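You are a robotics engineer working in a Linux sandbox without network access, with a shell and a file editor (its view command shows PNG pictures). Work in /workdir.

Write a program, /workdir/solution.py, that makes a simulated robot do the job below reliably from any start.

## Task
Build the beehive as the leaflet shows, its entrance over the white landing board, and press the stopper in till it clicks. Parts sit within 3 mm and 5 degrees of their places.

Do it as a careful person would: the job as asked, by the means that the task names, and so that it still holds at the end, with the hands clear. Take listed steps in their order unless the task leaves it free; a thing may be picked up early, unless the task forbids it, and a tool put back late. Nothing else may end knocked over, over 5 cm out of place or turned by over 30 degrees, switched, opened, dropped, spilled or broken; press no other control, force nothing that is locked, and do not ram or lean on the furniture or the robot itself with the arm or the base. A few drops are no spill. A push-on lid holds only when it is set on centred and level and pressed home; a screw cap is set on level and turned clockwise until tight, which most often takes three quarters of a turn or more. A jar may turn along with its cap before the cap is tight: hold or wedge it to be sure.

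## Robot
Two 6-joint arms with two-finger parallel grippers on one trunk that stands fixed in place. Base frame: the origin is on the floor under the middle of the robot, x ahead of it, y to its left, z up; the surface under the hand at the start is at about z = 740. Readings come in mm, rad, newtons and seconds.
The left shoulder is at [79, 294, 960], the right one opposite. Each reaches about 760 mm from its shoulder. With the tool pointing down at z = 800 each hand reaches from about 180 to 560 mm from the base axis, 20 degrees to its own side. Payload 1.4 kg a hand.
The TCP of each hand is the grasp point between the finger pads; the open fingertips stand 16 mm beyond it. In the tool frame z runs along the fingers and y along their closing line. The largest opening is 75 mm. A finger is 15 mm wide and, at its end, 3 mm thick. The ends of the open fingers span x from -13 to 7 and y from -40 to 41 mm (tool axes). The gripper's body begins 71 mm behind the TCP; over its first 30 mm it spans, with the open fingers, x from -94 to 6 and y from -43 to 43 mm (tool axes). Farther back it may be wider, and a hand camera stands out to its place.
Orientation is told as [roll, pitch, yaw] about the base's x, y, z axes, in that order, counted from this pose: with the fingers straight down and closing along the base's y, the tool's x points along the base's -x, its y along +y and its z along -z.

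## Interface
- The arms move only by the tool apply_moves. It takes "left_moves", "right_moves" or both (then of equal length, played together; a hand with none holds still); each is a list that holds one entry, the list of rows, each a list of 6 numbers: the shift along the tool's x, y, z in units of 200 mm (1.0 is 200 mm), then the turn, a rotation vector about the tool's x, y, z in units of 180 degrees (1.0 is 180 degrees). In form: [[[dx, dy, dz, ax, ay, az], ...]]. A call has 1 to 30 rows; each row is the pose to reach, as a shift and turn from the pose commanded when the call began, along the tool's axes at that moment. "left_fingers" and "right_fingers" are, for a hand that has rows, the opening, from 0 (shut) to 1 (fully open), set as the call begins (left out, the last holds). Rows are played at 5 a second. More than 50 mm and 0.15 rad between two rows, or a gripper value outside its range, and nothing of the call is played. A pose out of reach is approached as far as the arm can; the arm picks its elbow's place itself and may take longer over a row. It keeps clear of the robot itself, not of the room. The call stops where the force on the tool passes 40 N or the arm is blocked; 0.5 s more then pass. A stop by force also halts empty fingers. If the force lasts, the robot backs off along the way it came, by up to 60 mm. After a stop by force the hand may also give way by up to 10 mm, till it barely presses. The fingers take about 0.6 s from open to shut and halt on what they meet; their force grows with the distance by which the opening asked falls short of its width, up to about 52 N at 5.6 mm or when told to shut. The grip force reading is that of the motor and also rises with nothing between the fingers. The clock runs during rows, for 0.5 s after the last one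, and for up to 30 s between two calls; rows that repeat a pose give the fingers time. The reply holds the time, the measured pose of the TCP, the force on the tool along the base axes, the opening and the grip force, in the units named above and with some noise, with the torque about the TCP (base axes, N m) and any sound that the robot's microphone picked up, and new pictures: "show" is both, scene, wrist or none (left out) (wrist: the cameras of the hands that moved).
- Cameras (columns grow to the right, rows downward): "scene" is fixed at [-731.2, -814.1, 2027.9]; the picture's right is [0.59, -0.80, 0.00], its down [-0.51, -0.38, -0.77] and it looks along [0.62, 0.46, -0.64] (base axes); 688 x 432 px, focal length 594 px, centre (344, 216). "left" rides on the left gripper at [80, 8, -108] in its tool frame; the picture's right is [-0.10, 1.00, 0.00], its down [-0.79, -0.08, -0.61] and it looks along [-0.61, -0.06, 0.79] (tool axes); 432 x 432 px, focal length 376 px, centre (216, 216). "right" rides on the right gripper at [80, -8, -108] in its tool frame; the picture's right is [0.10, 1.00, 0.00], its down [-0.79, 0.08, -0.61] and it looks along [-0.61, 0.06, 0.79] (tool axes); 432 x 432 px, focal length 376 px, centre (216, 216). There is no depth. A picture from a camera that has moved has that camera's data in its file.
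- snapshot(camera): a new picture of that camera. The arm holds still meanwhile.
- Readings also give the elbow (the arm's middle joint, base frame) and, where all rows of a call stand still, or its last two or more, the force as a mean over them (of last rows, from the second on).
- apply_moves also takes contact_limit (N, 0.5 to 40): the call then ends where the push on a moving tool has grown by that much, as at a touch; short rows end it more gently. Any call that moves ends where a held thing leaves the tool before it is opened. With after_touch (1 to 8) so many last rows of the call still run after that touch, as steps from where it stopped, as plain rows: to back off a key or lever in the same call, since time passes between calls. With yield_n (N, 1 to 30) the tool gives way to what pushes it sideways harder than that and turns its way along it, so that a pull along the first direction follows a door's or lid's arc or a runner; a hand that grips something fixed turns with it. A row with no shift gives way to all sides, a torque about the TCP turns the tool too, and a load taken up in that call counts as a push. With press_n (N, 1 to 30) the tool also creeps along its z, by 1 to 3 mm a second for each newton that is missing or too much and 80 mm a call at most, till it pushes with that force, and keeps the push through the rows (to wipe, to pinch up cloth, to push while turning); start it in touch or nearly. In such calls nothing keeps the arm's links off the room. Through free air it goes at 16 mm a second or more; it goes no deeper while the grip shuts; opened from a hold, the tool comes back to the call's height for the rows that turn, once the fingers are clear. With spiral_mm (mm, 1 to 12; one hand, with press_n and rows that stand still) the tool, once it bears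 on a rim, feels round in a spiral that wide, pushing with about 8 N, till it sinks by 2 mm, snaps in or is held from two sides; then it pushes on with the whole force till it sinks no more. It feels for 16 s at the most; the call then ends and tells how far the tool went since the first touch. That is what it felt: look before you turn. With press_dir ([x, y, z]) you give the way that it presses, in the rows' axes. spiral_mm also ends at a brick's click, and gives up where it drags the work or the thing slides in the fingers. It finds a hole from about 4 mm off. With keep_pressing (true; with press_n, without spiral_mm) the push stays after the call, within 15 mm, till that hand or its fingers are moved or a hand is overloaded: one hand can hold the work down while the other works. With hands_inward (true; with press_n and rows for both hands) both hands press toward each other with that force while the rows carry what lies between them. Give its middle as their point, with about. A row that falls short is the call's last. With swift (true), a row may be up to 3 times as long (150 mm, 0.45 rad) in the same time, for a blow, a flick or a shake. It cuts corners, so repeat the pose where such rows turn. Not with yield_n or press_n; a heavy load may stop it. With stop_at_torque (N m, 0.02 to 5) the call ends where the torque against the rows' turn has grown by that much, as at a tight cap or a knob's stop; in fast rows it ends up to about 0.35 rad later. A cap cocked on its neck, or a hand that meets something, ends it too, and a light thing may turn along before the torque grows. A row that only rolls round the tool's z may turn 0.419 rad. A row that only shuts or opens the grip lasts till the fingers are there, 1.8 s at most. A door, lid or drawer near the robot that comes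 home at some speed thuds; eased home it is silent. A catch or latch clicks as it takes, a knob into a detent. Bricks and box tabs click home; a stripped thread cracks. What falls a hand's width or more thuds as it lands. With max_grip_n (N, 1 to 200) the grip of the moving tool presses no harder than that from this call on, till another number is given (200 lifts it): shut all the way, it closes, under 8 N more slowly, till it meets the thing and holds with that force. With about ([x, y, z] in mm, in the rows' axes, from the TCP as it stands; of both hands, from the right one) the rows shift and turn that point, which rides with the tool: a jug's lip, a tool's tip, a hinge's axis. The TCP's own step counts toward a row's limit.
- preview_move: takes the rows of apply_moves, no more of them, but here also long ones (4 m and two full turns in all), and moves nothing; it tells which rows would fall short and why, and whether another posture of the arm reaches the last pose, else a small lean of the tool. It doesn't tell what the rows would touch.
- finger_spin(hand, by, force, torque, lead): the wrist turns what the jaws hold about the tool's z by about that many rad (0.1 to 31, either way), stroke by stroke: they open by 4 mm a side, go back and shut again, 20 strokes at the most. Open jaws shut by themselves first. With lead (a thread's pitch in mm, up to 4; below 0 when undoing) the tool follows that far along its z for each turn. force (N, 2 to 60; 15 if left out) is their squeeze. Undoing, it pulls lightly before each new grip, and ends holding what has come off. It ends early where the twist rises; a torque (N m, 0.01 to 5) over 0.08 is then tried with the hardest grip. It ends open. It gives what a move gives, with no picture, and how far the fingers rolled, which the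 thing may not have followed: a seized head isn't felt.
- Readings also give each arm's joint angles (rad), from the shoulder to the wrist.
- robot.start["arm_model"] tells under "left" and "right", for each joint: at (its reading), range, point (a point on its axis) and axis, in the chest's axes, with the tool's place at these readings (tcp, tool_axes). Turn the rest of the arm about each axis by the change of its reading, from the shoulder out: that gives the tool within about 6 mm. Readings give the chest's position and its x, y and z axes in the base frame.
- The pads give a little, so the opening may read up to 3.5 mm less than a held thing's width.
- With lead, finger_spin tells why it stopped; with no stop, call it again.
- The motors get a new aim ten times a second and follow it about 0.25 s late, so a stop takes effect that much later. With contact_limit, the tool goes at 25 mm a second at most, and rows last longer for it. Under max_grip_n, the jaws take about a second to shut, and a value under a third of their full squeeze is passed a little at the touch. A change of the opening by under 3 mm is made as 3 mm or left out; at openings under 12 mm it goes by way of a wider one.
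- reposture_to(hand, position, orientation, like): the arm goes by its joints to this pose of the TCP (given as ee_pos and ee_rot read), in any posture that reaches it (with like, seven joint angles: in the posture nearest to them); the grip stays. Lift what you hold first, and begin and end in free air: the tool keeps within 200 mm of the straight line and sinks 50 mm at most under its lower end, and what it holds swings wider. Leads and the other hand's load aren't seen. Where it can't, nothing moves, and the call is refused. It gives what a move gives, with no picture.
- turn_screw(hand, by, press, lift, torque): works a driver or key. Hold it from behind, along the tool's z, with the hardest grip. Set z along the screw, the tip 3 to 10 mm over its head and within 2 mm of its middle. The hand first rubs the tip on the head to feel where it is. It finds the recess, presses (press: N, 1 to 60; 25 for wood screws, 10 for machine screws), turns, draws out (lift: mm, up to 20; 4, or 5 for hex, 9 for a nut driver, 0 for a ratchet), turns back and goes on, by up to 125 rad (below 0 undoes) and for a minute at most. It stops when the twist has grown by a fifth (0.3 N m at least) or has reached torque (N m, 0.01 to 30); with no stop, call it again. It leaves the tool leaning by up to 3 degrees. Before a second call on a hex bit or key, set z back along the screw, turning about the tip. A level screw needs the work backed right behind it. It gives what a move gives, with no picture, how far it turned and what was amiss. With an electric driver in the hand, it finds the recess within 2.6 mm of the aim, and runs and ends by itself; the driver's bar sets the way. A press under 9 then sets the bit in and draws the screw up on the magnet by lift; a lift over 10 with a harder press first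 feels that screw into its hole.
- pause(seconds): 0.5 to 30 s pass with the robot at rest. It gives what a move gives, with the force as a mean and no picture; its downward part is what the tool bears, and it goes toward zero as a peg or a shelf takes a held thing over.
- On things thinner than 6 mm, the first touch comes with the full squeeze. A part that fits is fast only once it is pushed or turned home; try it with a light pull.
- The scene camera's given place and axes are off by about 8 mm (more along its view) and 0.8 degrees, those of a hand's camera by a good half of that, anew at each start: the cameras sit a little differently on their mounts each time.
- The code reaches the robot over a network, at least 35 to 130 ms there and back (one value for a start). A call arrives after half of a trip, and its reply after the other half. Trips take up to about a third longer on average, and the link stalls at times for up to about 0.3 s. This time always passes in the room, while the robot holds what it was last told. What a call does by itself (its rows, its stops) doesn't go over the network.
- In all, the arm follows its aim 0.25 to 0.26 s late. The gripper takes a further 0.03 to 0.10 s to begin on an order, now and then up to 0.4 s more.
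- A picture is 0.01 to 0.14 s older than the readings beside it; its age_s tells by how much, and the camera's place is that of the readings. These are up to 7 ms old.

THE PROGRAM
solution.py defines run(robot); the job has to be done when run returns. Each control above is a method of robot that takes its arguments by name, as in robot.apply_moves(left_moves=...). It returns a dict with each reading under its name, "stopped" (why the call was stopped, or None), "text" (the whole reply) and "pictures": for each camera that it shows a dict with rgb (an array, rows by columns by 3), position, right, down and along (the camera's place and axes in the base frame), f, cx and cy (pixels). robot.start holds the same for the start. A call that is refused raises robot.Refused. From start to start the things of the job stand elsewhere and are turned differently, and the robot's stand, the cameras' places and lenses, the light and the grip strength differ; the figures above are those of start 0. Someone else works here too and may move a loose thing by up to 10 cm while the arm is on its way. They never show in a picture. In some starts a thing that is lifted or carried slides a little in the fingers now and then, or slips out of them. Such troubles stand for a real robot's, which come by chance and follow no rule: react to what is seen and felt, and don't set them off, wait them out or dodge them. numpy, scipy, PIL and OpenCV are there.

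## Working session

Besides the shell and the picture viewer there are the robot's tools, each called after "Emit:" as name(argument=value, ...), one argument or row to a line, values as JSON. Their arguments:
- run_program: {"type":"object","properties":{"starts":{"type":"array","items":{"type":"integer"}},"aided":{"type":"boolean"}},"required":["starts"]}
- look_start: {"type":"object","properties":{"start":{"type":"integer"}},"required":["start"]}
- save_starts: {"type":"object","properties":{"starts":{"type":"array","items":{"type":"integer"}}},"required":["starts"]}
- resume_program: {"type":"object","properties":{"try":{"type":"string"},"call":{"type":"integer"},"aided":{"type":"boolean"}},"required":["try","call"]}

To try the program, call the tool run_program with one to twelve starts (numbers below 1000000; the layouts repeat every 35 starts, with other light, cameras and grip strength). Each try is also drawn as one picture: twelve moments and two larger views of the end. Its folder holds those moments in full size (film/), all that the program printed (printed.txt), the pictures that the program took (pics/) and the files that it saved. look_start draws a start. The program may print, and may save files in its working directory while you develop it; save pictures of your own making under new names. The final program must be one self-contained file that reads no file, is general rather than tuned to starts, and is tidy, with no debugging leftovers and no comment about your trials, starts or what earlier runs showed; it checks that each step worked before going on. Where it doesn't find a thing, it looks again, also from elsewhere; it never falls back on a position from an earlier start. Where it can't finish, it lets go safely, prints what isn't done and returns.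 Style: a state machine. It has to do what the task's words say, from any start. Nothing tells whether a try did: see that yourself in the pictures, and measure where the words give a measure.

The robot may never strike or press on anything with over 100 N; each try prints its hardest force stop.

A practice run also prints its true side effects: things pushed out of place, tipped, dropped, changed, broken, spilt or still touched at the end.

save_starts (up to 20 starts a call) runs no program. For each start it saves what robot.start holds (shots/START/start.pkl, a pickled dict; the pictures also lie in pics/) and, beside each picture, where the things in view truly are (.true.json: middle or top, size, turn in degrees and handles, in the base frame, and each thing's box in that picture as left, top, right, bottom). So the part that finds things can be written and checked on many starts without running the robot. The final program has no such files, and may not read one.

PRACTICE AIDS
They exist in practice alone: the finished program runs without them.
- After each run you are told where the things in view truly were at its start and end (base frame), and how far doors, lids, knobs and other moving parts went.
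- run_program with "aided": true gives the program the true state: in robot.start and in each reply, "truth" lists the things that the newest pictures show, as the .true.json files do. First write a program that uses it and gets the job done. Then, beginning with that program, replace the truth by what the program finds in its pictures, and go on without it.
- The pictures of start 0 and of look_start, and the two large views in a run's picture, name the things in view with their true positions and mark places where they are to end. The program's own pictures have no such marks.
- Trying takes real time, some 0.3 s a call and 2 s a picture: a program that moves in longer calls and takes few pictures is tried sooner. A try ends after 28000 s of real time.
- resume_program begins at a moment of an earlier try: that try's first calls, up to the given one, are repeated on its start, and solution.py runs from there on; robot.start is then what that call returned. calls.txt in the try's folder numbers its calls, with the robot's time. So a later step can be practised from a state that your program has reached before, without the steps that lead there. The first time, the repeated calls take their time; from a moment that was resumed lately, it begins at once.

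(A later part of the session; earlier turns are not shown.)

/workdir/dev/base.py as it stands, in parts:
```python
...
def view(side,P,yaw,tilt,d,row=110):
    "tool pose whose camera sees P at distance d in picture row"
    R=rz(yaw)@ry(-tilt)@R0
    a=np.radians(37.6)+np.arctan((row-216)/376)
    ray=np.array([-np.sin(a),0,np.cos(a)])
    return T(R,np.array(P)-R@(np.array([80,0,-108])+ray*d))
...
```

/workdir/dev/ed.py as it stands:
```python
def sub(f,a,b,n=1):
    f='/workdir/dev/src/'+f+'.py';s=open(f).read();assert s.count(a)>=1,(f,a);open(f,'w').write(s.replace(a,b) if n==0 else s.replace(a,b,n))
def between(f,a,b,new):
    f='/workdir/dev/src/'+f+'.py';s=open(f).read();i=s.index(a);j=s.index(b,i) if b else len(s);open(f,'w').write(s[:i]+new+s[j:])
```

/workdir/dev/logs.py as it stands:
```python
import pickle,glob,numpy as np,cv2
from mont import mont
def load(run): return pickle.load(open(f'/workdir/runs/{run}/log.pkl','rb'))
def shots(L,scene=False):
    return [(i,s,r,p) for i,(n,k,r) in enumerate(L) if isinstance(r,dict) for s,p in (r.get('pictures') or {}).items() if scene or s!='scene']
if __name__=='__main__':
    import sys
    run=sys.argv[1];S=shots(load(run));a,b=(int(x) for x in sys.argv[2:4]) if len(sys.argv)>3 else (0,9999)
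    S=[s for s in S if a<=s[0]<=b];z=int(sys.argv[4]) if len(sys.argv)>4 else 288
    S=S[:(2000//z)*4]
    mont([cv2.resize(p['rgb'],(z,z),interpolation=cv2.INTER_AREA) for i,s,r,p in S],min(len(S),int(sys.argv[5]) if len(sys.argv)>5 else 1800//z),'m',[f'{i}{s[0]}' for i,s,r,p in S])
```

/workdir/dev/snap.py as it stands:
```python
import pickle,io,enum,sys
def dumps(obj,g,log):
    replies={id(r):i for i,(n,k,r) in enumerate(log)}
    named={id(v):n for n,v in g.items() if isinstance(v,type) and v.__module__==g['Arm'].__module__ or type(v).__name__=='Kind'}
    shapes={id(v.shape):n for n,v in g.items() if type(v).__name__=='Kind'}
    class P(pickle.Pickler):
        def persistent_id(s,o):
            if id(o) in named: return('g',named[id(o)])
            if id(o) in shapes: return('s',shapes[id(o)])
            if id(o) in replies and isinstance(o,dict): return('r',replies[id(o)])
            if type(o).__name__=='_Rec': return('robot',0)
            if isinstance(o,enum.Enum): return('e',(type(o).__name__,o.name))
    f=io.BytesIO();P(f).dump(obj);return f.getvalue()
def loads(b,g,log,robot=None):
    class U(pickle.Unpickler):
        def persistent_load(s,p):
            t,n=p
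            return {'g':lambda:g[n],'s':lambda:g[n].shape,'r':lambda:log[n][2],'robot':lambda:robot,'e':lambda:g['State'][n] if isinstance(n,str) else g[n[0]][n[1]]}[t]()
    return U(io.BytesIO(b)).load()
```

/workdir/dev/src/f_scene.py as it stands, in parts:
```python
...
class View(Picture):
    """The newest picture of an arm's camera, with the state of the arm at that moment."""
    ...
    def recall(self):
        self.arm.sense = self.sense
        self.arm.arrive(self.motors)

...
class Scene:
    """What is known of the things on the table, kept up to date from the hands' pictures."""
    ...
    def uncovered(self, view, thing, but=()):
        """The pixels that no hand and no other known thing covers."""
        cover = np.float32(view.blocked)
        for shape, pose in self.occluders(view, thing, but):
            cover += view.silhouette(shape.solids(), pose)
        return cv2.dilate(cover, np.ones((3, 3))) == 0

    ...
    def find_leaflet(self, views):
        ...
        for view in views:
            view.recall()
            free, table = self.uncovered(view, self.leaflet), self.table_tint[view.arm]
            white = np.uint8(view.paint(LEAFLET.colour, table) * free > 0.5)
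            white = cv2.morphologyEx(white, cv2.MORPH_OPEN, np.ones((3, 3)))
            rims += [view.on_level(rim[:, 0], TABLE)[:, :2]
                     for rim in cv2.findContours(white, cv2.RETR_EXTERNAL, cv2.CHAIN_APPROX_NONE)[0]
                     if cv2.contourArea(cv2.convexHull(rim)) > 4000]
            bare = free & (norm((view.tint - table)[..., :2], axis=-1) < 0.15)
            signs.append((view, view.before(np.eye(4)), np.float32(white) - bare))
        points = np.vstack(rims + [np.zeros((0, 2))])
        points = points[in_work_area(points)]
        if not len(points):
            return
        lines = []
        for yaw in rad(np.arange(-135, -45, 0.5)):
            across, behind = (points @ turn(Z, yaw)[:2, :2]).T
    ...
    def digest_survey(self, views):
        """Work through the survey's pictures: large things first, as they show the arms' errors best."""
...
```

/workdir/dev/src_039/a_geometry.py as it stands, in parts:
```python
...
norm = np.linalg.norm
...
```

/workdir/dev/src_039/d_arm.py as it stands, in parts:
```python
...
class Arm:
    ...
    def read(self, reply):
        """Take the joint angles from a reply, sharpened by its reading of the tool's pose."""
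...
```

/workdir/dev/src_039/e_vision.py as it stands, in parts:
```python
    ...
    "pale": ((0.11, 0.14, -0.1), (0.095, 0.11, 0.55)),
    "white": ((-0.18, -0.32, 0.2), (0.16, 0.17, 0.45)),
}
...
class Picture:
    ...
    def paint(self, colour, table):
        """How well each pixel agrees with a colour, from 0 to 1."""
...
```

```bash
cd /workdir/dev; sed -n 1,399p src/f_scene.py
```

```text
# ---------------------------------------------------------------- the scene

ON_TABLE = np.array([15, 15, 0.15, 0.001, 0.001, 0.15])
ANYHOW = np.array([15, 15, 12, 0.12, 0.12, 0.15])
FIT_FREEDOM = np.diag(np.square([1, 1, 1, 0.015, 0.015, 0.015]))
GOOD_FIT, SURPRISE = 0.5, 30.0
# How a part may slide between the pads: steps of the tool's frame there.
SLIDE_SPREAD = np.array([3, 0.2, 4, 0.005, 0.12, 0.005])
SLIDES = np.array([(x, 0, z, 0, pitch, 0) for x in range(-8, 9) for z in range(-5, 13)
                   for pitch in rad(np.arange(-24, 25, 1.5))])
# How the spout may hang in its hole, nose down: so far out, and rolled. The poses are in the nest box's frame.
HANG_STEPS = np.array(list(itertools.product(np.arange(0, 15, 0.5), rad(np.arange(-21, 22, 3)))))
HANGS = np.array([shift([0, -70, 23.2]) @ turn(X, 1.08 / (SPOUT.depth - out)) @ turn(Y, roll)
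                  @ shift([0, -0.8 - out, -13]) for out, roll in HANG_STEPS])
HANG_PLAY = np.array([0.5, 1.0, 0.3, 0.008, 0.04, 0.02])


def least_share(distance, vague):
    """How much of a thing's outline has to be in view to measure it."""
    return max(0.4 * vague, min((distance - 200) / 300, 0.6))


def peaks(ranks, places):
    """The numbers of the five best trials that lie a unit or more apart."""
    for _ in range(5):
        best = ranks.argmax()
        ranks = ranks * (norm(places - places[best], axis=1) >= 1)
        yield best


class Verdict(enum.Enum):
    """What a picture tells of a thing."""
    SEEN = enum.auto()
    HIDDEN = enum.auto()        # too little of it is in view
    AMISS = enum.auto()         # the little that is in view doesn't fit
    GONE = enum.auto()


class Thing(Body):
    """A thing of the scene. It lies on the table, rides in a hand or sits in the hive."""

    def __init__(self, belief, kind):
        super().__init__(belief, None, np.eye(4), np.zeros(6))
        self.kind, self.shape = kind, kind.shape
        self.known = self.seated = self.fallen = False
        self.votes = np.zeros(4)

    def toppled(self):
        return self.kind.core is not None and lean(self.pose) > 0.6

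    def spins(self):
        """The turns about its way in that leave it looking the same. The spout is rolled only to right it."""
        if self.kind.entry[Z]:
            return turn(Z, np.linspace(0, 2 * np.pi, self.kind.turns or 24, endpoint=False))
        core = shift(self.kind.core)
        return core @ turn(Y, np.arange(4 if self.toppled() else 1) * np.pi / 2) @ inv(core)

    def facing_known(self):
        """Whether its marks have told its quarter turns apart."""
        return not self.kind.spots or self.votes[0] - self.votes[1::self.kind.turns].max() > 1.2


class View(Picture):
    """The newest picture of an arm's camera, with the state of the arm at that moment."""

    def __init__(self, arm):
        super().__init__(arm.reply["pictures"][arm.side])
        self.arm, self.camera = arm, arm.camera
        self.motors, self.sense, self.opening = arm.motors, arm.sense, arm.opening
        self.verdicts = {}

    def recall(self):
        self.arm.sense = self.sense
        self.arm.arrive(self.motors)

    def before(self, pose):
        return inv(self.camera.pose) @ pose

    def on_level(self, pixels, height):
        """Where the rays through pixels meet a level plane."""
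        pose = self.camera.pose
        rays = self.rays(pixels) @ pose[:3, :3].T
        return pose[:3, 3] + rays * (height - pose[Z, 3]) / np.minimum(rays[..., Z:], -0.01)

    def agreement(self, shape, pose, paint, free):
        """How much more of its paint lies on a shape than round it."""
        cover = self.silhouette(shape.hulls, pose)
        inner, outer = cover * free, (cv2.dilate(cover, np.ones((15, 15))) - cv2.dilate(cover, np.ones((5, 5)))) * free
        return (paint * inner).sum() / (inner.sum() + 20) - (paint * outer).sum() / (outer.sum() + 20)


class Scene:
    """What is known of the things on the table, kept up to date from the hands' pictures."""

    def __init__(self, robot):
        self.belief = Belief()
        self.arms = [Arm(robot, side, self.belief) for side in ("left", "right")]
        self.things = [Thing(self.belief, kind) for kind in (
            FLOOR, NEST, BROOD, HONEY, ROOF, LEAFLET, JAR, JAR, HOLDER, DIVIDER, SPOUT, CUP, CUP, STOPPER)]
        self.floor, self.large, self.leaflet, self.small = (
            self.things[0], self.things[:5], self.things[5], self.things[6:])
        self.floor.seated = True
        self.table_tint = {}

    def known(self):
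        return [thing for thing in self.things if thing.known or thing.parent is not WORLD]

    def hive(self):
        return [thing for thing in self.things if thing.seated]

    def top(self):
        """The uppermost large part of the hive so far."""
        return [thing for thing in self.large if thing.seated][-1]

    def other(self, arm):
        return self.arms[arm is self.arms[0]]

    def calibrate(self, arm, views):
        """Learn the table's colour in an arm's camera, and where the fingertips lie before it."""
        self.table_tint[arm] = np.median([view.tint[:150] for view in views], axis=(0, 1, 2))
        for sides in ((-1, 1), (0,)):
            alike = [view for view in views if (view.opening > 30) == (len(sides) == 2)]
            half = np.mean([view.opening for view in alike]) / 2 + FINGERTIP[Y]
            tips = np.array([(FINGERTIP[X], side * half, FINGERTIP[Z]) for side in sides])
            pixels, pose = find_fingertips(alike, len(sides)), inv(arm.camera.local)
            miss = (pixels - alike[0].project(carry(pose, tips))).ravel()
            slope = alike[0].slopes(pose, np.repeat(tips, 2, axis=0), np.tile(np.eye(2), (len(sides), 1)))
            doubt = slope @ self.belief.doubt(arm.camera, arm) @ slope.T + 4 * np.eye(len(miss))
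            if miss @ np.linalg.solve(doubt, miss) < SURPRISE:
                self.belief.absorb(arm.camera, arm, pose, slope.T @ slope / 2, slope.T @ miss / 2)

    def observe(self, arm, wanted=()):
        """Study the picture that an arm has just taken, and search it for the wanted things."""
        view = View(arm)
        self.mask_hands(view)
        things = [thing for thing in self.things if thing is not self.leaflet and (thing.known or thing in wanted)]
        self.study(view, things)
        return view

    def mask_hands(self, view):
        other = self.other(view.arm)
        view.block(hand_solids(view.opening), inv(view.camera.local), 4)
        centres, radii = arm_spheres(other.frames)
        view.block([centre + cuboid([-radius] * 3, [radius] * 3) for centre, radius in zip(centres, radii)],
                   view.before(np.eye(4)), 2)
        view.block(hand_solids(other.opening), view.before(other.pose), 6)

    def occluders(self, view, thing, but=()):
        poses = [(other.shape, view.before(other.pose)) for other in self.known() if other not in (thing, *but)]
        return ([(shape, pose) for shape, pose in poses if norm(pose[:2, 3]) < pose[Z, 3] + 2 * shape.radius()]
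                + [(TRUNK, view.before(np.eye(4)))])

    def uncovered(self, view, thing, but=()):
        """The pixels that no hand and no other known thing covers."""
        cover = np.float32(view.blocked)
        for shape, pose in self.occluders(view, thing, but):
            cover += view.silhouette(shape.solids(), pose)
        return cv2.dilate(cover, np.ones((3, 3))) == 0

    def study(self, view, things, strictness=0.0):
        """Update things from a view, and note in the view what it tells of each."""
        DEBUG > 1 and print('view', view.arm.side, view.arm.pose[:3, 3].round())
        def telling_first(thing):
            minor = thing in self.small and thing.parent is not view.arm
            return not thing.known, minor, norm(view.before(thing.pose)[:3, 3])

        for thing in sorted(things, key=telling_first):
            if view.verdicts.get(thing) is Verdict.SEEN:
                continue
            verdict = self.track(view, thing) if thing in self.known() else Verdict.GONE
            missing = verdict is Verdict.GONE or verdict is not Verdict.SEEN and not thing.known
            if missing and (thing is self.top() or thing.parent is WORLD and not thing.seated):
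                thing.known = False
                verdict = Verdict.SEEN if self.discover(view, thing, strictness) else Verdict.GONE
            if verdict is Verdict.SEEN:
                thing.known = True
                self.tell_facing(view, thing)
            view.verdicts[thing] = verdict

    def track(self, view, thing):
        """Measure a thing near its expected pose."""
        shape, pose, others = thing.shape, view.before(thing.pose), self.occluders(view, thing)
        points = view.outline(shape, pose, others)[0]
        if len(points) < 14:
            return Verdict.HIDDEN
        if thing.parent is view.arm:
            return self.track_in_hand(view, thing, others)
        doubt = self.belief.doubt(view.camera, thing)
        slope = view.slopes(pose, np.repeat(points, 2, axis=0), np.tile(np.eye(2), (len(points), 1)))
        blur = np.sqrt(((slope @ doubt) * slope).sum(1).mean())
        share = len(points) / len(view.outline(shape, pose)[0])
        distance = carry(pose, points)[:, Z].mean()
        vague = blur * distance / view.focal > 3
        if share < least_share(distance, vague):
            return Verdict.HIDDEN
        if thing.kind is SPOUT and isinstance(thing.parent, Thing) and not thing.seated:
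            return self.track_in_hole(view, thing, others)
        sighting = Sighting(pose)
        if blur < 6 or not vague:
            sighting = view.fit(shape, pose, 4 * doubt + FIT_FREEDOM, others, 2 + 2 * blur)
        if sighting.quality < GOOD_FIT + 0.15:
            paint = view.paint(thing.kind.colour, self.table_tint[view.arm])
            offset, _ = view.match(shape, pose, int(min(20 + 3 * blur, 120)), paint)
            moved = doubt + np.diag(np.square(ON_TABLE * [1, 1, 1, 1, 1, 0])) / 9 * (not vague)
            start = view.shifted(pose, points.mean(0), moved, offset)
            second = view.fit(shape, start, 4 * doubt + 9 * FIT_FREEDOM, others)
            if (second.quality > sighting.quality + 0.08 and second.count > 0.6 * len(points)
                    and view.agreement(shape, second.pose, paint, self.uncovered(view, thing)) > 0.2):
                sighting = second
        DEBUG > 1 and print('   track', thing.kind.name, 'blur %.1f share %.2f q %.2f n %d' % (blur, share, sighting.quality, sighting.count), round(self.surprise(view, thing, sighting)) if sighting.count else '')
        if sighting.quality < GOOD_FIT:
            return Verdict.GONE if share > 0.45 and sighting.quality < 0.4 else Verdict.AMISS
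        if self.surprise(view, thing, sighting) > SURPRISE:
            if share < 0.2 or sighting.quality < GOOD_FIT + 0.15:
                return Verdict.AMISS
            if norm(carry(sighting.pose, points) - carry(pose, points), axis=1).mean() > 3:
                self.unsettle(thing)
        self.believe(view, thing, sighting)
        return Verdict.SEEN

    def track_in_hand(self, view, thing, others):
        """Measure a held part, which may have slid between the pads."""
        shape, pose, pads = thing.shape, view.before(thing.pose), view.arm.pose @ shift(PAD)
        self.belief.loosen(thing, SLIDE_SPREAD / 12, pads)
        doubt = 4 * self.belief.doubt(view.camera, thing) + FIT_FREEDOM
        sighting = view.fit(shape, pose, doubt, others, 3)
        slide = adjoint(inv(thing.pose) @ pads) * SLIDE_SPREAD
        trials = view.before(pads) @ shift(SLIDES[:, :3]) @ turn(Y, SLIDES[:, 4]) @ inv(pads) @ thing.pose
        sizes, needed = SLIDES / SLIDE_SPREAD, sighting.quality + 0.05
        for best in peaks(view.rank(shape, pose, trials) * (1 - 0.01 * (sizes ** 2).sum(1)), sizes / 0.6):
            other = view.fit(shape, trials[best], doubt + slide @ slide.T, others, 2)
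            if other.quality > needed and other.count > 0.6 * sighting.count:
                sighting, needed = other, other.quality
        DEBUG > 1 and print('   held', thing.kind.name, 'q %.2f n %d' % (sighting.quality, sighting.count), round(self.surprise(view, thing, sighting)) if sighting.count else '', as_step(inv(view.before(pads)) @ sighting.pose @ inv(thing.pose) @ pads) * D6)
        if sighting.quality < GOOD_FIT:
            return Verdict.AMISS
        if self.surprise(view, thing, sighting) > 12:
            self.belief.loosen(thing, SLIDE_SPREAD, pads)
        self.believe(view, thing, sighting)
        return Verdict.SEEN

    def track_in_hole(self, view, thing, others):
        """Measure the spout, which may have slid and rolled in its hole."""
        self.belief.restart(thing, thing.local, HANG_PLAY, thing.parent)
        doubt, trials = self.belief.doubt(view.camera, thing), view.before(thing.parent.pose) @ HANGS
        ranks = view.rank(thing.shape, view.before(thing.pose), trials)
        finds = [(view.fit(thing.shape, trials[k], doubt + FIT_FREEDOM / 9, others, 2), HANGS[k])
                 for k in peaks(ranks, HANG_STEPS / (2, 0.15))]
        DEBUG > 1 and print('   hangs', [(HANG_STEPS[k] * (1, 57.3), round(f.quality, 2), f.count) for k, (f, _) in zip(peaks(view.rank(thing.shape, view.before(thing.pose), trials), HANG_STEPS / (2, 0.15)), finds)])
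        sighting, hang = max(finds, key=lambda find: find[0].quality)
        if sighting.quality < GOOD_FIT + 0.1:
            return Verdict.GONE
        thing.local = hang
        self.believe(view, thing, sighting)
        return Verdict.SEEN

    def believe(self, view, thing, sighting):
        """Take in a sighting, the less the more it surprises."""
        trust = min(1, 12 / (self.surprise(view, thing, sighting) + 1))
        self.belief.absorb(view.camera, thing, sighting.pose, trust * sighting.info, trust * sighting.pull)

    def surprise(self, view, thing, sighting):
        """The squared distance, in standard deviations, between a sighting and what was expected."""
        prior = inv(self.belief.doubt(view.camera, thing) + 0.01 * FIT_FREEDOM)
        gap = as_step(inv(view.before(thing.pose)) @ sighting.pose)
        step = np.linalg.solve(prior + sighting.info, sighting.info @ gap + sighting.pull)
        return step @ prior @ step + (step - gap) @ sighting.info @ (step - gap)

    def unsettle(self, thing):
        """Allow for a thing having moved since it was last seen."""
        if thing.parent is WORLD:
            self.belief.loosen(thing, [8, 8, 0, 0, 0, 0.1])
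        else:
            self.belief.loosen(thing, [2, 2, 2, 0.04, 0.04, 0.04])
        if isinstance(thing.parent, Thing):
            self.unsettle(self.floor)

    def take(self, arm, thing, grip):
        """The fingers have shut on a thing: it rides with them, drawn flat between their pads."""
        self.belief.rehang(thing, arm)
        self.belief.loosen(thing, [1.0, 3.0, 1.0, 0.04, 0.02, 0.04], arm.pose @ shift(PAD))
        closing, pad = grip[:3, Y], grip[:3, 3]
        level = np.cross(closing, AXES[Z])
        slopes = np.array([np.r_[closing, np.cross(pad, closing)] / 0.6, np.r_[0, 0, 0, level] / 0.015,
                           np.r_[0, 0, 0, AXES[Z]] / 0.01 * bool(thing.kind.turns)])
        self.belief.absorb(arm, thing, inv(grip), slopes.T @ slopes, np.zeros(6))
        arm.load = thing

    def discover(self, view, thing, strictness):
        """Look for a thing anywhere in a view, beginning with the patches of its colour."""
        root = self.floor if thing.seated else thing
        memory, finds = (root.local, self.belief.cov.copy()), []
        free = self.uncovered(view, thing, self.hive() * (thing.seated or thing.fallen))
        paint = view.paint(thing.kind.colour, self.table_tint[view.arm]) * free
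        _, _, stats, centres = cv2.connectedComponentsWithStats(np.uint8(cv2.GaussianBlur(paint, (0, 0), 2.5) > 0.3))
        patches = np.argsort(-stats[1:, cv2.CC_STAT_AREA])[:10] + 1
        for (stances, spread), patch in itertools.product(self.ways_to_lie(thing), patches):
            self.lay_down(view, thing, centres[patch], stances[0], spread * [1, 1, 1, 1, 1, 0])
            area = view.silhouette(thing.shape.hulls, view.before(thing.pose)).sum() + 1
            if not (in_work_area(thing.pose[:3, 3]) and 0.2 < stats[patch, cv2.CC_STAT_AREA] / area < 2.2):
                continue
            trials = self.likely_poses(view, thing, stances, paint, int(0.5 * area ** 0.5) + 4)
            closer = view.project(thing.shape.middle(trials[0][0]))
            if norm(closer - centres[patch]) > 10:
                self.lay_down(view, thing, closer, stances[0], spread * [1, 1, 1, 1, 1, 0])
                trials = trials[:2] + self.likely_poses(view, thing, stances, paint, int(0.2 * area ** 0.5) + 4)
            for pose, stance in trials:
                merit, sighting = self.verify(view, thing, pose, stance, spread, paint, free, strictness)
                if merit:
                    finds.append((merit - 0.1 * (spread is ANYHOW), sighting, stance, spread))
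        if not finds:
            root.local, self.belief.cov = memory
            return False
        _, sighting, stance, spread = max(finds, key=lambda find: find[0])
        self.lay_like(view, thing, sighting.pose, stance, spread)
        self.belief.absorb(view.camera, thing, sighting.pose, sighting.info, sighting.pull)
        if thing is root:
            thing.votes = np.zeros(4)
        return True

    def ways_to_lie(self, thing):
        """Groups of poses about the vertical through the origin in which a thing may lie, each with its doubt."""
        kind = thing.kind

        def turned(level, stances, count):
            return np.array([lift(level) @ turn(Z, rad(10 * step)) @ stance
                             for stance in stances for step in range(count)])

        upright = turned(TABLE, [kind.stance(0)], 36 // kind.turns if kind.turns else 1)
        if thing.seated and thing is not self.floor:
            return [(turned(thing.pose[Z, 3], [turn(Z, heading(thing.pose) - rad(40))], 9), ON_TABLE)]
        if not thing.fallen:
            return [(upright, ON_TABLE)]
        lowest = carry(thing.pose, thing.shape.points)[:, Z].min()
        levels = [(TABLE, ON_TABLE)] + [(lowest, ANYHOW)] * int(lowest > TABLE + 8)
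        if kind.core is None:
            leaning = [kind.stance(0)] + [kind.stance(16, axis) for axis in rad(np.arange(0, 360, 45))]
            return [(upright, ON_TABLE)] + [(turned(level, leaning, len(upright)), ANYHOW) for level, _ in levels]
        return [(turned(level, [kind.stance(rest)], 36 if kind.turns or rest % 180 else 1), spread)
                for level, spread in levels for rest in kind.rests]

    def lay_down(self, view, thing, pixel, stance, spread):
        """Start a thing afresh in a stance, with its middle at a pixel; the hive goes with a seated one."""
        middle = thing.shape.middle(stance)
        pose, root = shift(view.on_level(pixel, middle[Z]) - middle) @ stance, self.floor if thing.seated else thing
        self.belief.restart(root, pose @ inv(thing.pose) @ root.pose, spread)

    def lay_like(self, view, thing, seen, stance, spread):
        """Start a thing afresh in a stance, placed and turned like a pose before the camera."""
        self.lay_down(view, thing, view.project(thing.shape.middle(seen)),
                      turn(Z, heading(view.camera.pose @ seen @ inv(stance))) @ stance, spread)

    def likely_poses(self, view, thing, stances, paint, reach):
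        """The few stances and distances in which a thing that lies in the first stance matches the picture best."""
        middle, trials = thing.shape.middle(), []
        pose, doubt = view.before(thing.pose), self.belief.doubt(view.camera, thing)
        step = 2 * (thing.pose[Z, :3] @ doubt[:3, :3] @ thing.pose[Z, :3]) ** 0.5
        for deeper in (-step, 0, step) if step * reach > pose[Z, 3] else (0,):
            placed = view.shifted(pose, middle, doubt, [0, 0, deeper])
            trials += [(*view.match(thing.shape, placed @ inv(stances[0]) @ stance, reach, paint), placed, stance)
                       for stance in stances]
        return [(view.shifted(placed, middle, doubt, offset) @ inv(stances[0]) @ stance, stance)
                for offset, _, placed, stance in sorted(trials, key=lambda trial: -trial[1])[:4 + len(trials) // 100]]

    def verify(self, view, thing, pose, stance, spread, paint, free, strictness):
        """Fit a thing from a likely pose. Gives the merit of that find, 0 if it isn't the thing, and the fit."""
        shape = thing.shape
        self.lay_like(view, thing, pose, stance, spread)
        doubt, others = self.belief.doubt(view.camera, thing), self.occluders(view, thing)
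        widest = 2.5 + view.silhouette(shape.hulls, pose).sum() ** 0.5 / 30
        sighting = view.fit(shape, pose, doubt, others, widest)
        for widest, needless in ((widest, 0.7), (widest, 0.6), (4, 1)):
            if 0.3 < sighting.quality < needless:
                sighting = view.fit(shape, sighting.pose, doubt, others, widest)
        share = sighting.count / (len(view.outline(shape, sighting.pose)[0]) + 1)
        agreement = view.agreement(shape, sighting.pose, paint, free)
        self.lay_like(view, thing, sighting.pose, stance, spread)
        DEBUG > 1 and print('     try', thing.kind.name, thing.pose[:3, 3].round(), 'lean %.0f' % np.degrees(lean(thing.pose)), 'q %.2f n %d share %.2f agree %.2f' % (sighting.quality, sighting.count, share, agreement), round(self.surprise(view, thing, sighting)) if sighting.count else '')
        found = (sighting.quality > 0.58 + strictness and share > 0.5 + strictness and agreement > 0.25
                 and self.surprise(view, thing, sighting) < SURPRISE)
        return found * (sighting.quality + 0.3 * agreement + 0.4 * np.log(sighting.count + 1)), sighting

    def tell_facing(self, view, thing):
        """Weigh the quarter turns of a loose square thing by the marks in view."""
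        if not thing.kind.spots or thing.parent is not WORLD or thing.seated and thing is not self.top():
            return
        others = self.occluders(view, thing)
        for quarter in range(4):
            pose = view.before(thing.pose @ turn(Z, quarter * np.pi / 2))
            for spot in thing.kind.spots:
                hidden = thing.shape.hides(inv(pose)[:3, 3], spot[1:], 0.5).any()
                if not hidden and view.shows(carry(pose, spot), others).all():
                    thing.votes[quarter] += view.stands_out(spot, pose)
        DEBUG > 1 and print('   votes', thing.kind.name, thing.votes)
        quarter = int(thing.votes.argmax())
        self.belief.reframe(thing, turn(Z, quarter * np.pi / 2))
        thing.votes = np.roll(thing.votes, -quarter)
```

```bash
cd /workdir/dev; cat src/h_task.py | head -290
```

```text
# ---------------------------------------------------------------- the job

# Where each hand looks over the table: x, y, z, bearing, tilt in degrees. The first is its place of rest.
SURVEY = {
    "left": ((215, 520, 985, 0.2, 0), (320, 540, 1005, 0.15, 8), (370, 340, 1005, 0, 8),
             (235, 340, 985, 0, -3), (235, 110, 985, -0.1, -3), (350, 110, 1005, -0.1, 8)),
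    "right": ((225, -430, 985, 0, -2), (370, -430, 1005, 0, 8), (370, -250, 1005, 0, 8),
              (235, -250, 985, 0, -3), (225, -80, 985, 0.15, -2), (330, -70, 1005, 0.1, 8)),
}
# Offsets of the tries to find a seat's mouth: along the camera's view, where it is least sure, and across.
FEELS = np.array([(0, 0), (0, 0), (-1.7, 0), (1.7, 0), (0, 1.5), (0, -1.5), (-3.2, 0), (3.2, 0)])
PRESS_FORCES = {SPOUT: (4.5,), STOPPER: (14, 20, 25, 30, 35, 39, 43)}
TOW_FORCE = 0.8
SETTLING = np.array([1, 1, 1.5, 0.02, 0.02, 0.02])
SEAT_PLAY = np.array([0.6, 0.6, 0.15, 0.002, 0.002, 0.007])


class State(enum.Enum):
    SURVEY = "survey"
    CLEAR = "clear"
    CHOOSE = "choose"
    FIND = "find"
    EXAMINE = "examine"
    TOW = "tow"
    APPROACH = "approach"
    GRASP = "grasp"
    CARRY = "carry"
    ALIGN = "align"
    INSERT = "insert"
    PARK = "park"
    RELEASE = "release"
    CHECK = "check"
    PRESS = "press"
    SQUARE = "square"
    LOST = "lost"
    FINISH = "finish"


# How often one step may come to these states. The hands are empty in all of them.
PATIENCE = {State.FIND: 5, State.EXAMINE: 10, State.TOW: 6, State.APPROACH: 14, State.PRESS: 5, State.SQUARE: 5}


class Builder:
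    """The state machine. Each state is a method that returns the next one."""

    def __init__(self, robot):
        self.scene = Scene(robot)
        self.belief, self.planner = self.scene.belief, Planner(self.scene)
        self.part = self.leg = self.view = None
        self.late_parts = [thing for thing in self.scene.things if thing.kind in LATE_HEIGHTS]
        self.begin_step()

    def run(self, state=State.SURVEY):
        while state is not None:
            DEBUG and TRACE(self, state)
            self.visits[state] += 1
            if self.visits[state] > PATIENCE.get(state, np.inf):
                state = State.FINISH
            state = getattr(self, state.value)()

    def begin_step(self):
        self.visits, self.feels = collections.Counter(), 0
        self.grips_tried, self.eyes_tried, self.places_tried = [], [], []

    def steps_left(self):
        return ASSEMBLY[len(self.scene.hive()) - 1:]

    def seat(self):
        """The part that takes the next one, and the pose of that one in its frame."""
        _, taker, place = self.steps_left()[0]
        return next(thing for thing in self.scene.hive() if thing.kind is taker), shift(place)

    # ---- moves

    @staticmethod
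    def post(arm, number):
        *place, bearing, tilt = SURVEY[arm.side][number]
        return solve_joints(arm.root, tool_pose(place, bearing, rad(tilt))) + arm.errors[0]

    def retire(self, arm):
        """Take an arm to its place of rest."""
        for _ in range(3):
            if norm(arm.joints - self.post(arm, 0)) > 0.2:
                arm.follow(self.planner.path(arm, self.post(arm, 0), arm.opening)[0])
                arm.rest()

    def travel(self, arm, joints, opening=None, show=False):
        """Take an arm anywhere, with the other one out of the way. Tells whether it got there."""
        joints = arm.within_limits(joints)
        self.retire(self.scene.other(arm))
        for _ in range(2):
            path, free = self.planner.path(arm, joints, max(arm.opening, opening or 0))
            if not free:
                break
            arm.follow(path, 0.7 if arm.load else 1.0, opening=opening, show=show)
            if arm.load and not self.holding():
                break
            if norm(arm.joints - joints) < 0.12:
                return True
        return False

    @staticmethod
    def line(arm, tool, count=12):
        """Joint angles along the straight way from where the tool is to a pose."""
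        step = as_step(inv(arm.pose) @ tool)
        tools = np.array([arm.pose @ as_pose(share * step) for share in np.linspace(0, 1, count + 1)[1:]])
        return arm.within_limits(arm.solve(tools))

    def reach(self, arm, tool, tolerance=np.inf):
        """Go straight to a pose close by and come to rest there."""
        path = self.line(arm, tool)
        arm.follow(path, 0.35)
        for _ in range(3):
            arm.settle(path[-1], show=True)
            if norm(arm.pose[:3, 3] - tool[:3, 3]) < tolerance:
                break

    def withdraw(self, arm):
        """Draw the fingers up and away, and look at what they leave."""
        arm.follow(self.line(arm, shift(HOVER * upward(arm.pose)) @ arm.pose), 0.35, show=True)
        return self.look(arm)

    def look(self, arm):
        """Study the arm's newest picture. Gives what it tells of the part in hand or in question."""
        if arm.side not in arm.reply["pictures"]:
            arm.play([arm.aim], show=True)
        if arm.side not in arm.reply["pictures"]:
            return Verdict.HIDDEN
        self.view = self.scene.observe(arm, [self.part, self.scene.top()])
        return self.view.verdicts[self.part]

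    def look_at(self, distance, merit=None):
        """Look at where the part is, or was, from a side not yet tried."""
        target = self.part.shape.middle(self.part.pose)
        arm, joints = self.planner.viewpoint(target, distance, merit, self.eyes_tried)
        if arm is None:
            return Verdict.HIDDEN
        self.eyes_tried.append((chain(arm.parent.pose, joints)[-1] @ arm.camera.local)[:3, 3])
        return self.look(arm) if self.travel(arm, joints, FULL_OPENING, show=True) else Verdict.HIDDEN

    def holding(self):
        return abs(self.leg.arm.opening - self.leg.width + 1) < 5

    def depth(self):
        """How far the part has to travel into the place that it is bound for."""
        return 0 if self.leg.base is WORLD else self.part.kind.depth

    def misplacement(self, goal):
        """The part's shift and turn from a pose, leaving out a turn that makes no difference."""
        gap = inv(goal) @ self.part.pose
        turns = self.part.kind.turns
        spare = np.round(heading(gap) * turns / (2 * np.pi)) * 2 * np.pi / turns if turns else heading(gap)
        return as_step(gap @ turn(Z, -spare))

    def shortfall(self):
        """How far the part still has to go into its seat."""
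        return -self.misplacement(self.leg.goal())[:3] @ self.part.kind.entry

    def tool_for(self, back):
        """The tool's pose that holds the part so far back from its goal."""
        return shift(-back * self.leg.way(self.part.kind)) @ self.leg.goal() @ inv(self.part.local)

    def ease(self, back, force, aside=np.zeros(3), hold=6, **options):
        """Take the part to so far back from its goal with rocking joints, and then push it on."""
        arm, tool = self.leg.arm, shift(aside) @ self.tool_for(back)
        path = self.line(arm, tool, 3 + int(norm(tool[:3, 3] - arm.pose[:3, 3]) / 3))
        pushes = np.r_[np.zeros(len(path)), np.minimum(np.arange(1, hold + 4) / hold, 1)]
        arm.sway(np.vstack([path, [path[-1]] * (hold + 3)]), [1.7] * (len(path) + hold) + [1.3, 0.8, 0],
                 np.outer(pushes, force * self.leg.way(self.part.kind)), **options)

    # ---- states

    def survey(self):
        """Look over the whole table with both hands."""
        views = []
        for arm in self.scene.arms[::-1]:
            for number, post in enumerate(SURVEY[arm.side]):
                self.travel(arm, self.post(arm, number), FULL_OPENING if post[-1] > 5 else 0, show=True)
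                if arm.side in arm.reply["pictures"]:
                    views.append(View(arm))
        present = [(arm.motors, arm.sense) for arm in self.scene.arms]
        self.scene.digest_survey(views)
        for arm, (motors, arm.sense) in zip(self.scene.arms, present):
            arm.arrive(motors)
        return State.CHOOSE

    def clear(self):
        """While the hive is low, move aside a part that it would shut in later."""
        self.part = self.late_parts.pop()
        self.leg = self.planner.clearing(self.part) if self.part.known and self.scene.floor.known else None
        DEBUG and self.leg and print('  clearing', self.leg.arm.side, 'to', self.leg.place[:2, 3])
        return State.CHOOSE if self.leg is None else State.APPROACH

    def choose(self):
        """Pick the next part and plan how to carry it."""
        if self.late_parts:
            return State.CLEAR
        if not self.steps_left():
            return State.FINISH
        parts = [thing for thing in self.scene.things if thing.kind is self.steps_left()[0][0] and not thing.seated]
        for self.part in (self.scene.top(), max(parts, key=lambda thing: (thing.known, thing is self.part))):
            if not self.part.known:
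                return State.FIND
            if not self.part.facing_known():
                return State.EXAMINE
        base, seat = self.seat()
        error = self.misplacement(base.pose @ seat)
        hanging = self.part.kind is SPOUT and norm(error[:3]) < 16 and norm(error[3:]) < 0.6
        if hanging and self.leg and self.leg.base is base:
            self.belief.rehang(self.part, base)
            return State.PRESS
        self.leg = self.planner.first_leg(self.part, base, seat, self.grips_tried)
        if self.leg is None:
            return State.TOW
        DEBUG and print(self.leg.arm.side, 'tilt %.0f' % np.degrees(TILTS[self.leg.choice[1] % len(TILTS)]), 'hold', self.leg.choice[1] // len(TILTS), 'to', 'seat' if self.leg.base else self.leg.place[:2, 3])
        return State.APPROACH

    def find(self):
        """Look round where the part last was, then over the whole table."""
        part, attempt = self.part, self.visits[State.FIND]
        for distance in (300, 330, 250) if part.pose[Z, 3] > 0 else ():
            if self.look_at(distance) is Verdict.SEEN:
                self.eyes_tried = []
                return State.CHOOSE
        for arm in sorted(self.scene.arms, key=lambda arm: (arm.hand > 0) == (part in self.scene.small)):
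            for number in range(len(SURVEY[arm.side])):
                aside = np.array([0.15, 0, 0, 0, 0, 0]) * (-1) ** attempt
                self.travel(arm, self.post(arm, number) + aside, FULL_OPENING * (attempt % 2), show=True)
                if self.look(arm) is Verdict.SEEN:
                    return State.CHOOSE
        part.fallen = not part.seated
        return State.CHOOSE

    def examine(self):
        """Look at a part from where its pegs and its ends show."""
        def ends_on(eye):
            return 3 * abs(unit(carry(inv(self.part.pose), eye[None])[0])[Y])

        self.look_at(260, ends_on)
        return State.CHOOSE

    def tow(self):
        """Draw a part that no grip reaches nearer, with the shut fingertips bearing lightly behind it."""
        part = self.part
        for _ in range(2):
            before, (arm, tools) = part.pose, self.planner.puller(part)
            if arm is None or not self.travel(arm, arm.solve(lift(30) @ tools[0]), 0, show=True):
                part.known = False
                return State.FIND
            if self.look(arm) is not Verdict.SEEN or norm((part.pose - before)[:3, 3]) > 30:
                return State.CHOOSE
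        DEBUG and print('  seen', (part.pose - before)[:3, 3])
        self.reach(arm, lift(8) @ shift((part.pose - before)[:3, 3]) @ tools[0])
        if self.look(arm) is not Verdict.GONE and norm((part.pose - before)[:3, 3]) < 12:
            first, last = shift((part.pose - before)[:3, 3]) @ tools
            for tool in (first, last):
                path = self.line(arm, tool)
                arm.follow(path + arm.give(path[-1], -TOW_FORCE * AXES[Z]), 0.15)
            path = self.line(arm, last @ shift([0, 0, -25]))
            arm.sway(path, [1.5] * len(path))
            self.belief.restart(part, shift((last - first)[:3, 3] * (1, 1, 0)) @ part.pose, ON_TABLE)
            part.fallen = part.kind.core is not None
        self.withdraw(arm)
        return State.CHOOSE

    def approach(self):
        """Bring the open fingers round the part, making sure at each stop that it is still there."""
        arm, part, grip = self.leg.arm, self.part, self.leg.grip
        before, up, confirmed = part.pose, upward(part.pose @ grip), False
        clear = min(((carry(before, part.shape.points) - (before @ grip)[:3, 3]) @ up).max() + 24, HOVER)
        if not self.travel(arm, arm.solve(shift(HOVER * up) @ before @ grip), self.leg.width + OPEN_GAP, show=True):
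            self.grips_tried.append(self.leg.choice)
            return State.CHOOSE
        for height in (clear, 0):
            verdict = self.look(arm)
            moved = as_step(inv(before) @ part.pose)
            DEBUG and print('  seen', verdict.name, moved * D6)
            if not part.known or norm(moved[:3]) > 12 or part.kind.turns and abs(moved[5]) > 0.2:
                return State.CHOOSE
            confirmed = verdict is Verdict.SEEN or confirmed and verdict is Verdict.HIDDEN
            if not (height or confirmed):
                self.grips_tried.append(self.leg.choice)
                part.known = False
                return State.FIND
            if not part.kind.turns:
                self.belief.reframe(part, turn(Z, -moved[5]))
            self.reach(arm, shift(height * up) @ part.pose @ grip, np.inf if height else 2.2)
        return State.GRASP
```

```bash
cd /workdir/dev; cat src/h_task.py | tail -n +291
```

```text
    def grasp(self):
        """Shut the fingers, lift the part and see how it lies in them."""
        arm, part, grip = self.leg.arm, self.part, self.leg.grip
        self.look(arm)
        between = part.known and norm((part.pose @ grip)[:3, 3] - arm.pose[:3, 3]) < 6
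        DEBUG and print('  off grip', self.view.verdicts[part].name, as_step(inv(part.pose @ grip) @ arm.pose) * D6)
        if between:
            arm.set_fingers(0)
        if not (between and self.holding()):
            self.grips_tried.append(self.leg.choice)
            arm.set_fingers(self.leg.width + OPEN_GAP)
            self.scene.unsettle(part)
            self.withdraw(arm)
            return State.CHOOSE
        self.scene.take(arm, part, grip)
        DEBUG and setattr(self, 'local', part.local)
        overhang = 5 - TRUNK.distance(carry(lift(35) @ part.pose, part.shape.points)).min()
        if overhang > 0:
            arm.follow(self.line(arm, shift([overhang, 0, 2]) @ arm.pose), 0.2)
        arm.follow(self.line(arm, lift(35) @ arm.pose), 0.3, show=True)
        if not self.holding():
            return State.LOST
        verdict, self.feels = self.look(arm), 0
        DEBUG and print('  in hand', verdict.name, arm.opening, as_step(part.local @ inv(self.local)) * D6)
        return State.PARK if verdict is Verdict.AMISS and self.visits[State.PARK] < 2 else State.CARRY

    def carry(self):
        """Take the part over its goal, by way of a place from which to see that the hive is still there."""
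        arm, scene, goal = self.leg.arm, self.scene, self.leg.goal()
        hover = lift(30) @ self.tool_for(self.depth() + 8)
        if self.leg.base is WORLD:
            if not self.travel(arm, arm.solve(hover)) and self.holding():
                if self.visits[State.PARK] < 8:
                    return State.PARK
                arm.follow(self.planner.path(arm, arm.solve(hover), arm.opening)[0], 0.3)
            return State.ALIGN if self.holding() else State.LOST
        lookout = self.planner.lookout(self.view, hover)
        arrived = self.travel(arm, arm.solve(lookout), show=True)
        if not self.holding():
            return State.LOST
        self.look(arm)
        verdicts = [self.view.verdicts.get(thing) for thing in scene.large if thing.seated]
        DEBUG and print('  carried', arrived, (lookout - hover)[:3, 3], self.view.verdicts[self.part].name, [v.name[0] for v in verdicts], as_step(inv(goal) @ self.leg.goal()) * D6)
        if Verdict.SEEN not in verdicts and set(verdicts) != {Verdict.HIDDEN} and self.visits[State.PARK] < 2:
            scene.top().known = False
        if not (arrived and scene.top().known and scene.top().facing_known() and self.planner.allows(self.leg)):
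            return State.PARK
        if norm(self.leg.goal()[:3, 3] - goal[:3, 3]) > 15 and self.visits[State.CARRY] < 20:
            return State.CARRY
        if lookout is not hover:
            arrived = self.travel(arm, arm.solve(lift(30) @ self.tool_for(self.depth() + 8)))
        if not self.holding():
            return State.LOST
        return State.ALIGN if arrived else State.PARK

    def align(self):
        """Hold the part just short of its seat, and measure it and the hive in one picture."""
        arm, kind, back = self.leg.arm, self.part.kind, self.depth() + (6 if self.leg.base is WORLD else 4)
        rise = self.planner.rise_to_see(arm, self.tool_for(back))
        arm.follow(self.line(arm, lift(rise) @ self.tool_for(back)), 0.3)
        for _ in range(4):
            arm.settle(arm.within_limits(arm.solve(lift(rise) @ self.tool_for(back))), show=True)
            if not self.holding():
                return State.LOST
            self.look(arm)
            error = self.misplacement(lift(rise) @ self.leg.goal())
            DEBUG and print('  align', rise or '', self.view.verdicts[self.part].name[0], self.leg.base and self.view.verdicts[self.leg.base].name[0], error * D6, '+-', np.sqrt(np.diag(self.belief.doubt(self.leg.base, self.part)))[:3], TRUTH(self))
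            if self.leg.base is WORLD:
                return State.INSERT
            if not self.scene.top().known:
                return State.PARK
            if norm(np.cross(error[:3], kind.entry)) < 2.5 and norm(error[3:]) < 0.02:
                break
            if norm(error[:3]) > back + 8 or norm(error[3:]) > 0.08:
                arm.follow(self.line(arm, lift(rise + 12) @ self.tool_for(back + 4)), 0.3)
        if rise:
            arm.follow(self.line(arm, self.tool_for(back)), 0.2)
            arm.settle(arm.solve(self.tool_for(back)))
        return State.INSERT if self.planner.allows(self.leg) else State.PARK

    def insert(self):
        """Feel for the seat's mouth with a light push; once the part is in it, take it home."""
        arm, kind = self.leg.arm, self.part.kind
        if self.leg.base is WORLD:
            self.ease(-1, 2 + 10 * kind.mass, hold=2)
            return State.RELEASE
        force, way = 4.0 if kind.entry[Z] else 2.0, self.leg.way(kind)
        across = unit(np.cross(way, arm.pose[:3, 3] - arm.camera.pose[:3, 3]))
        if self.shortfall() > kind.depth / 2:
            self.ease(kind.depth - 3, force, FEELS[self.feels] @ np.array([np.cross(across, way), across]))
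        DEBUG and print('  mouth', self.misplacement(self.leg.goal()) * D6, TRUTH(self))
        if self.holding() and self.shortfall() < kind.depth - 3:
            for force in (force + 10 * kind.mass,) if kind.entry[Z] else (3, 4, 5):
                self.ease(0 if kind.entry[Z] else -2, force, hold=3, show=True)
                self.look(arm)
                DEBUG and print('  home', self.misplacement(self.leg.goal()) * D6, TRUTH(self))
                if not self.holding() or self.shortfall() < 1:
                    break
            if self.holding() and self.shortfall() < (3 if kind.back is None else kind.depth / 2):
                return State.RELEASE
        if not self.holding():
            return State.LOST
        self.feels += 1
        return State.ALIGN if self.feels < len(FEELS) else State.PARK

    def park(self):
        """Put the held part down on the table, to take it anew."""
        arm = self.leg.arm
        if self.shortfall() < self.depth() + 6 and norm(self.misplacement(self.leg.goal())[:3]) < 30:
            arm.follow(self.line(arm, shift(-self.depth() * self.leg.way(self.part.kind)) @ arm.pose), 0.3)
        self.grips_tried.append(self.leg.choice)
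        self.leg = self.planner.parking(self.leg, self.places_tried)
        self.places_tried.append(self.leg.place[:3, 3])
        return State.CARRY

    def release(self):
        """Let go of the part without dragging it."""
        arm, part = self.leg.arm, self.part
        self.belief.rehang(part, self.leg.base)
        arm.load = None
        arm.arrive(arm.motors)
        arm.sway([arm.joints] * 4, [1.2, 1.0, 0.6, 0])
        arm.set_fingers(self.leg.width + RELEASE_GAP)
        if self.leg.base is WORLD:
            gap = part.pose @ inv(self.leg.place)
            pose = turn(Z, heading(gap)) @ self.leg.place
            pose[:2, 3] = part.pose[:2, 3]
            self.belief.restart(part, pose, ON_TABLE / [5, 5, 1, 1, 1, 3])
            part.fallen = lean(pose) > 0.01
            part.known = not part.fallen
        else:
            self.belief.loosen(part, SETTLING)
        self.withdraw(arm)
        return State.CHOOSE if self.leg.base is WORLD else State.CHECK

    def check(self):
        """Measure the released part against its seat."""
        part, kind, leg = self.part, self.part.kind, self.leg
        verdicts, outward = [self.view.verdicts.get(part)], unit(1.5 * AXES[Z] - leg.way(kind))
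        while len(verdicts) < 4 and Verdict.SEEN not in verdicts:
            verdicts.append(self.look_at(220, lambda eye: 8 * unit(eye - part.pose[:3, 3]) @ outward))
        error = self.misplacement(leg.goal())
        DEBUG and print('  check', [v.name[0] for v in verdicts], error * D6, TRUTH(self))
        if Verdict.SEEN not in verdicts and Verdict.GONE in verdicts:
            return State.LOST
        aside = norm(np.cross(error[:3], kind.entry))
        if kind.back is None:
            if self.shortfall() > 3.5 or aside > 4 or norm(error[3:]) * part.shape.radius() > 5:
                self.belief.rehang(part, WORLD)
                part.fallen = True
                return State.CHOOSE
            self.belief.absorb(leg.base, part, part.local @ inv(as_pose(error)), np.diag(SEAT_PLAY ** -2), np.zeros(6))
        elif self.shortfall() > kind.depth - 3 or aside > 6:
            return State.LOST
        elif kind is STOPPER:
            if not any(arm.clicked for arm in self.scene.arms):
                return State.PRESS
        elif self.shortfall() > 2:
            return State.PRESS
        elif (self.visits[State.PRESS] > self.visits[State.SQUARE]
              or max(self.shortfall() / 1.1, abs(error[4]) / 0.06) > 1 + 0.4 * self.visits[State.SQUARE]):
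            return State.SQUARE
        print(f"{leg.arm.reply['clock']:.0f} s: the {kind.name} is in its place.")
        part.seated, part.fallen = True, False
        self.begin_step()
        for arm in self.scene.arms:
            arm.clicked = False
        return State.CHOOSE

    def press(self):
        """Push the part home with the shut fingertips; the stopper harder and harder, till it clicks."""
        part, way = self.part, self.leg.way(self.part.kind)

        def spot():
            return carry(part.pose, np.array([part.kind.back]))[0]

        arm, tool = self.planner.pusher(spot(), way, max(PRESS_FORCES[part.kind]))
        if arm is None:
            return State.CHECK
        DEBUG and print('  pusher', arm.side, 'tilt %.0f' % np.degrees(lean(tool @ DOWN)))
        touch = shift(-spot()) @ tool
        if not self.travel(arm, arm.solve(shift(spot() - 15 * way + (0, 0, 30)) @ touch), 0, show=True):
            return State.CHECK
        self.look(arm)
        self.reach(arm, shift(spot() - 12 * way) @ touch)
        self.look(arm)
        self.reach(arm, shift(spot() - 3 * way) @ touch, 1.5)
        joints, pushed = arm.solve(shift(spot() + self.shortfall() * way) @ touch), 0
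        for force in PRESS_FORCES[part.kind]:
            whole = arm.sway([joints] * 7, [1.0] * 6 + [0], np.outer(np.r_[np.linspace(pushed, force, 6), force], way))
            pushed = force * whole
            DEBUG and print('  press', force, as_step(inv(shift(spot()) @ touch) @ arm.pose) * D6, arm.reply[arm.side + '_ft_force'])
            if arm.clicked or not whole:
                break
        arm.sway([joints] * 8, [0] * 8, np.outer(np.linspace(pushed, 0, 8), way))
        arm.follow(self.line(arm, shift(spot() - 12 * way) @ touch), 0.3)
        self.belief.loosen(part, SETTLING)
        self.withdraw(arm)
        return State.CHECK

    def square(self):
        """Take the spout again where it hangs, which turns it square, to push it on. It binds if it is pulled."""
        arm, leg = self.leg.arm, self.leg

        def tool(height):
            pose = shift(-(self.shortfall() + 1) * leg.way(SPOUT)) @ leg.goal() @ leg.grip
            return shift(height * upward(pose)) @ pose

        if not self.travel(arm, arm.solve(tool(HOVER)), leg.width + OPEN_GAP, show=True):
            return State.CHECK
        for height in (25, 0):
            self.look(arm)
            self.reach(arm, tool(height), np.inf if height else 1.5)
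        arm.set_fingers(0)
        if not self.holding():
            return State.LOST
        self.scene.take(arm, self.part, leg.grip)
        return State.INSERT

    def lost(self):
        """The part has left the fingers or its seat: it has to be found again."""
        part, arm = self.part, self.leg.arm
        middle = part.shape.middle(part.pose)
        tops = [thing.pose[Z, 3] + top for thing in self.scene.large for top in thing.shape.boxes[:, 1, Z]
                if thing is not part and norm(thing.pose[:2, 3] - middle[:2]) < 110]
        self.belief.restart(part, shift([*middle[:2], max([top for top in tops if top < middle[Z]] + [TABLE])]), ON_TABLE)
        arm.load, part.known, part.fallen = None, False, True
        arm.arrive(arm.motors)
        arm.set_fingers(self.leg.width + OPEN_GAP)
        self.withdraw(arm)
        return State.CHOOSE

    def finish(self):
        """Take the hands clear, and tell what is left undone."""
        for arm in self.scene.arms:
            self.retire(arm)
        for kind, _, _ in self.steps_left():
            print(f"Not done: the {kind.name} is not in its place.")
        return None


def run(robot):
    Builder(robot).run()
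```

```bash
cd /workdir/dev; python3 - <<'E'
from ed import *
sub('e_vision','"white": ((-0.18, -0.32, 0.2), (0.16, 0.17, 0.45)),','"white": ((-0.14, -0.27, 0.25), (0.15, 0.15, 0.45)),')
sub('f_scene','bare = free & (norm((view.tint - table)[..., :2], axis=-1) < 0.15)','bare = free & (norm((view.tint - table)[..., :2], axis=-1) < 0.12)')
E
(timeout 560 python3 t_leaf2.py 041 040 039 037 > /tmp/l1.txt 2>&1 &) ; timeout 560 python3 t_leaf2.py 035 036 032 > /tmp/l2.txt 2>&1; cat /tmp/l1.txt; echo; cat /tmp/l2.txt
```

```text
041/9:6,-4,0  041/7:-2,-6,-0  041/60:2,-3,0  041/4:0,-5,-0  041/33:2,-4,2  041/24:-1,3,1  041/17:3,-5,1  041/16:5,-6,1  040/31:-2,-0,-1  040/28:-5,-5,1  040/2:2,-4,1  040/13:-1,-3,1  039/19:-1,-5,1  039/11:-1,-5,0  037/66:-2,-0,-0  037/65:226,-189,-25  037/64:1,-3,-0  037/63:-5,-2,1  037/62:-0,-3,0  037/59:1,-3,-0  
036/57:-4,-2,1  036/55:-4,-3,0  036/53:-4,-4,0  036/52:4,-1,1  036/50:5,-2,-0  036/49:1,-2,-0  036/48:2,-5,1  036/44:4,-5,0  035/47:2,-3,-0  035/46:0,-6,0  035/45:2,-3,0  032/8:3,-2,-0  032/7:-3,-6,1  032/61:2,-4,1  032/56:5,-2,1  032/26:4,-5,1  032/19:-0,-5,1  032/16:6,-5,1  032/10:4,-5,-1  
```

```bash
cd /workdir/dev; cat > t_leaf3.py <<'E'
from env import *
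import env
class R: pass
run=sys.argv[1]
L=load(run)
r=R();r.start=L[0][2];sc=Scene(r);views=[]
for n,k,rep in L[1:]:
    if len(views)==12: break
    for a in sc.arms:
        if a.side+'_moves' in k:
            m=a.motors;a.read(rep);a.sense=np.sign(a.motors-m)
            if a.side in (rep.get('pictures') or {}): views.append(View(a))
sc.small=sc.small[:0]; sc.digest_survey(views)
ims=[]
for v in views:
    v.recall()
    free=sc.uncovered(v,sc.leaflet); w=v.paint('white',sc.table_tint[v.arm])*free>0.5
    im=np.uint8(np.clip(v.rgb,0,255)).copy(); im[w]=(255,0,255)
    ims.append(cv2.resize(im,(324,324)))
print([sc.table_tint[a] for a in sc.arms])
cv2.imwrite('/workdir/pics/m.png',np.vstack([np.hstack(ims[i:i+4]) for i in (0,4,8)])[...,::-1])
E
python3 t_leaf3.py 037_start65
```

```text
[array([0.23, 0.34, 5.2 ], dtype=float32), array([0.23, 0.37, 5.28], dtype=float32)]
```

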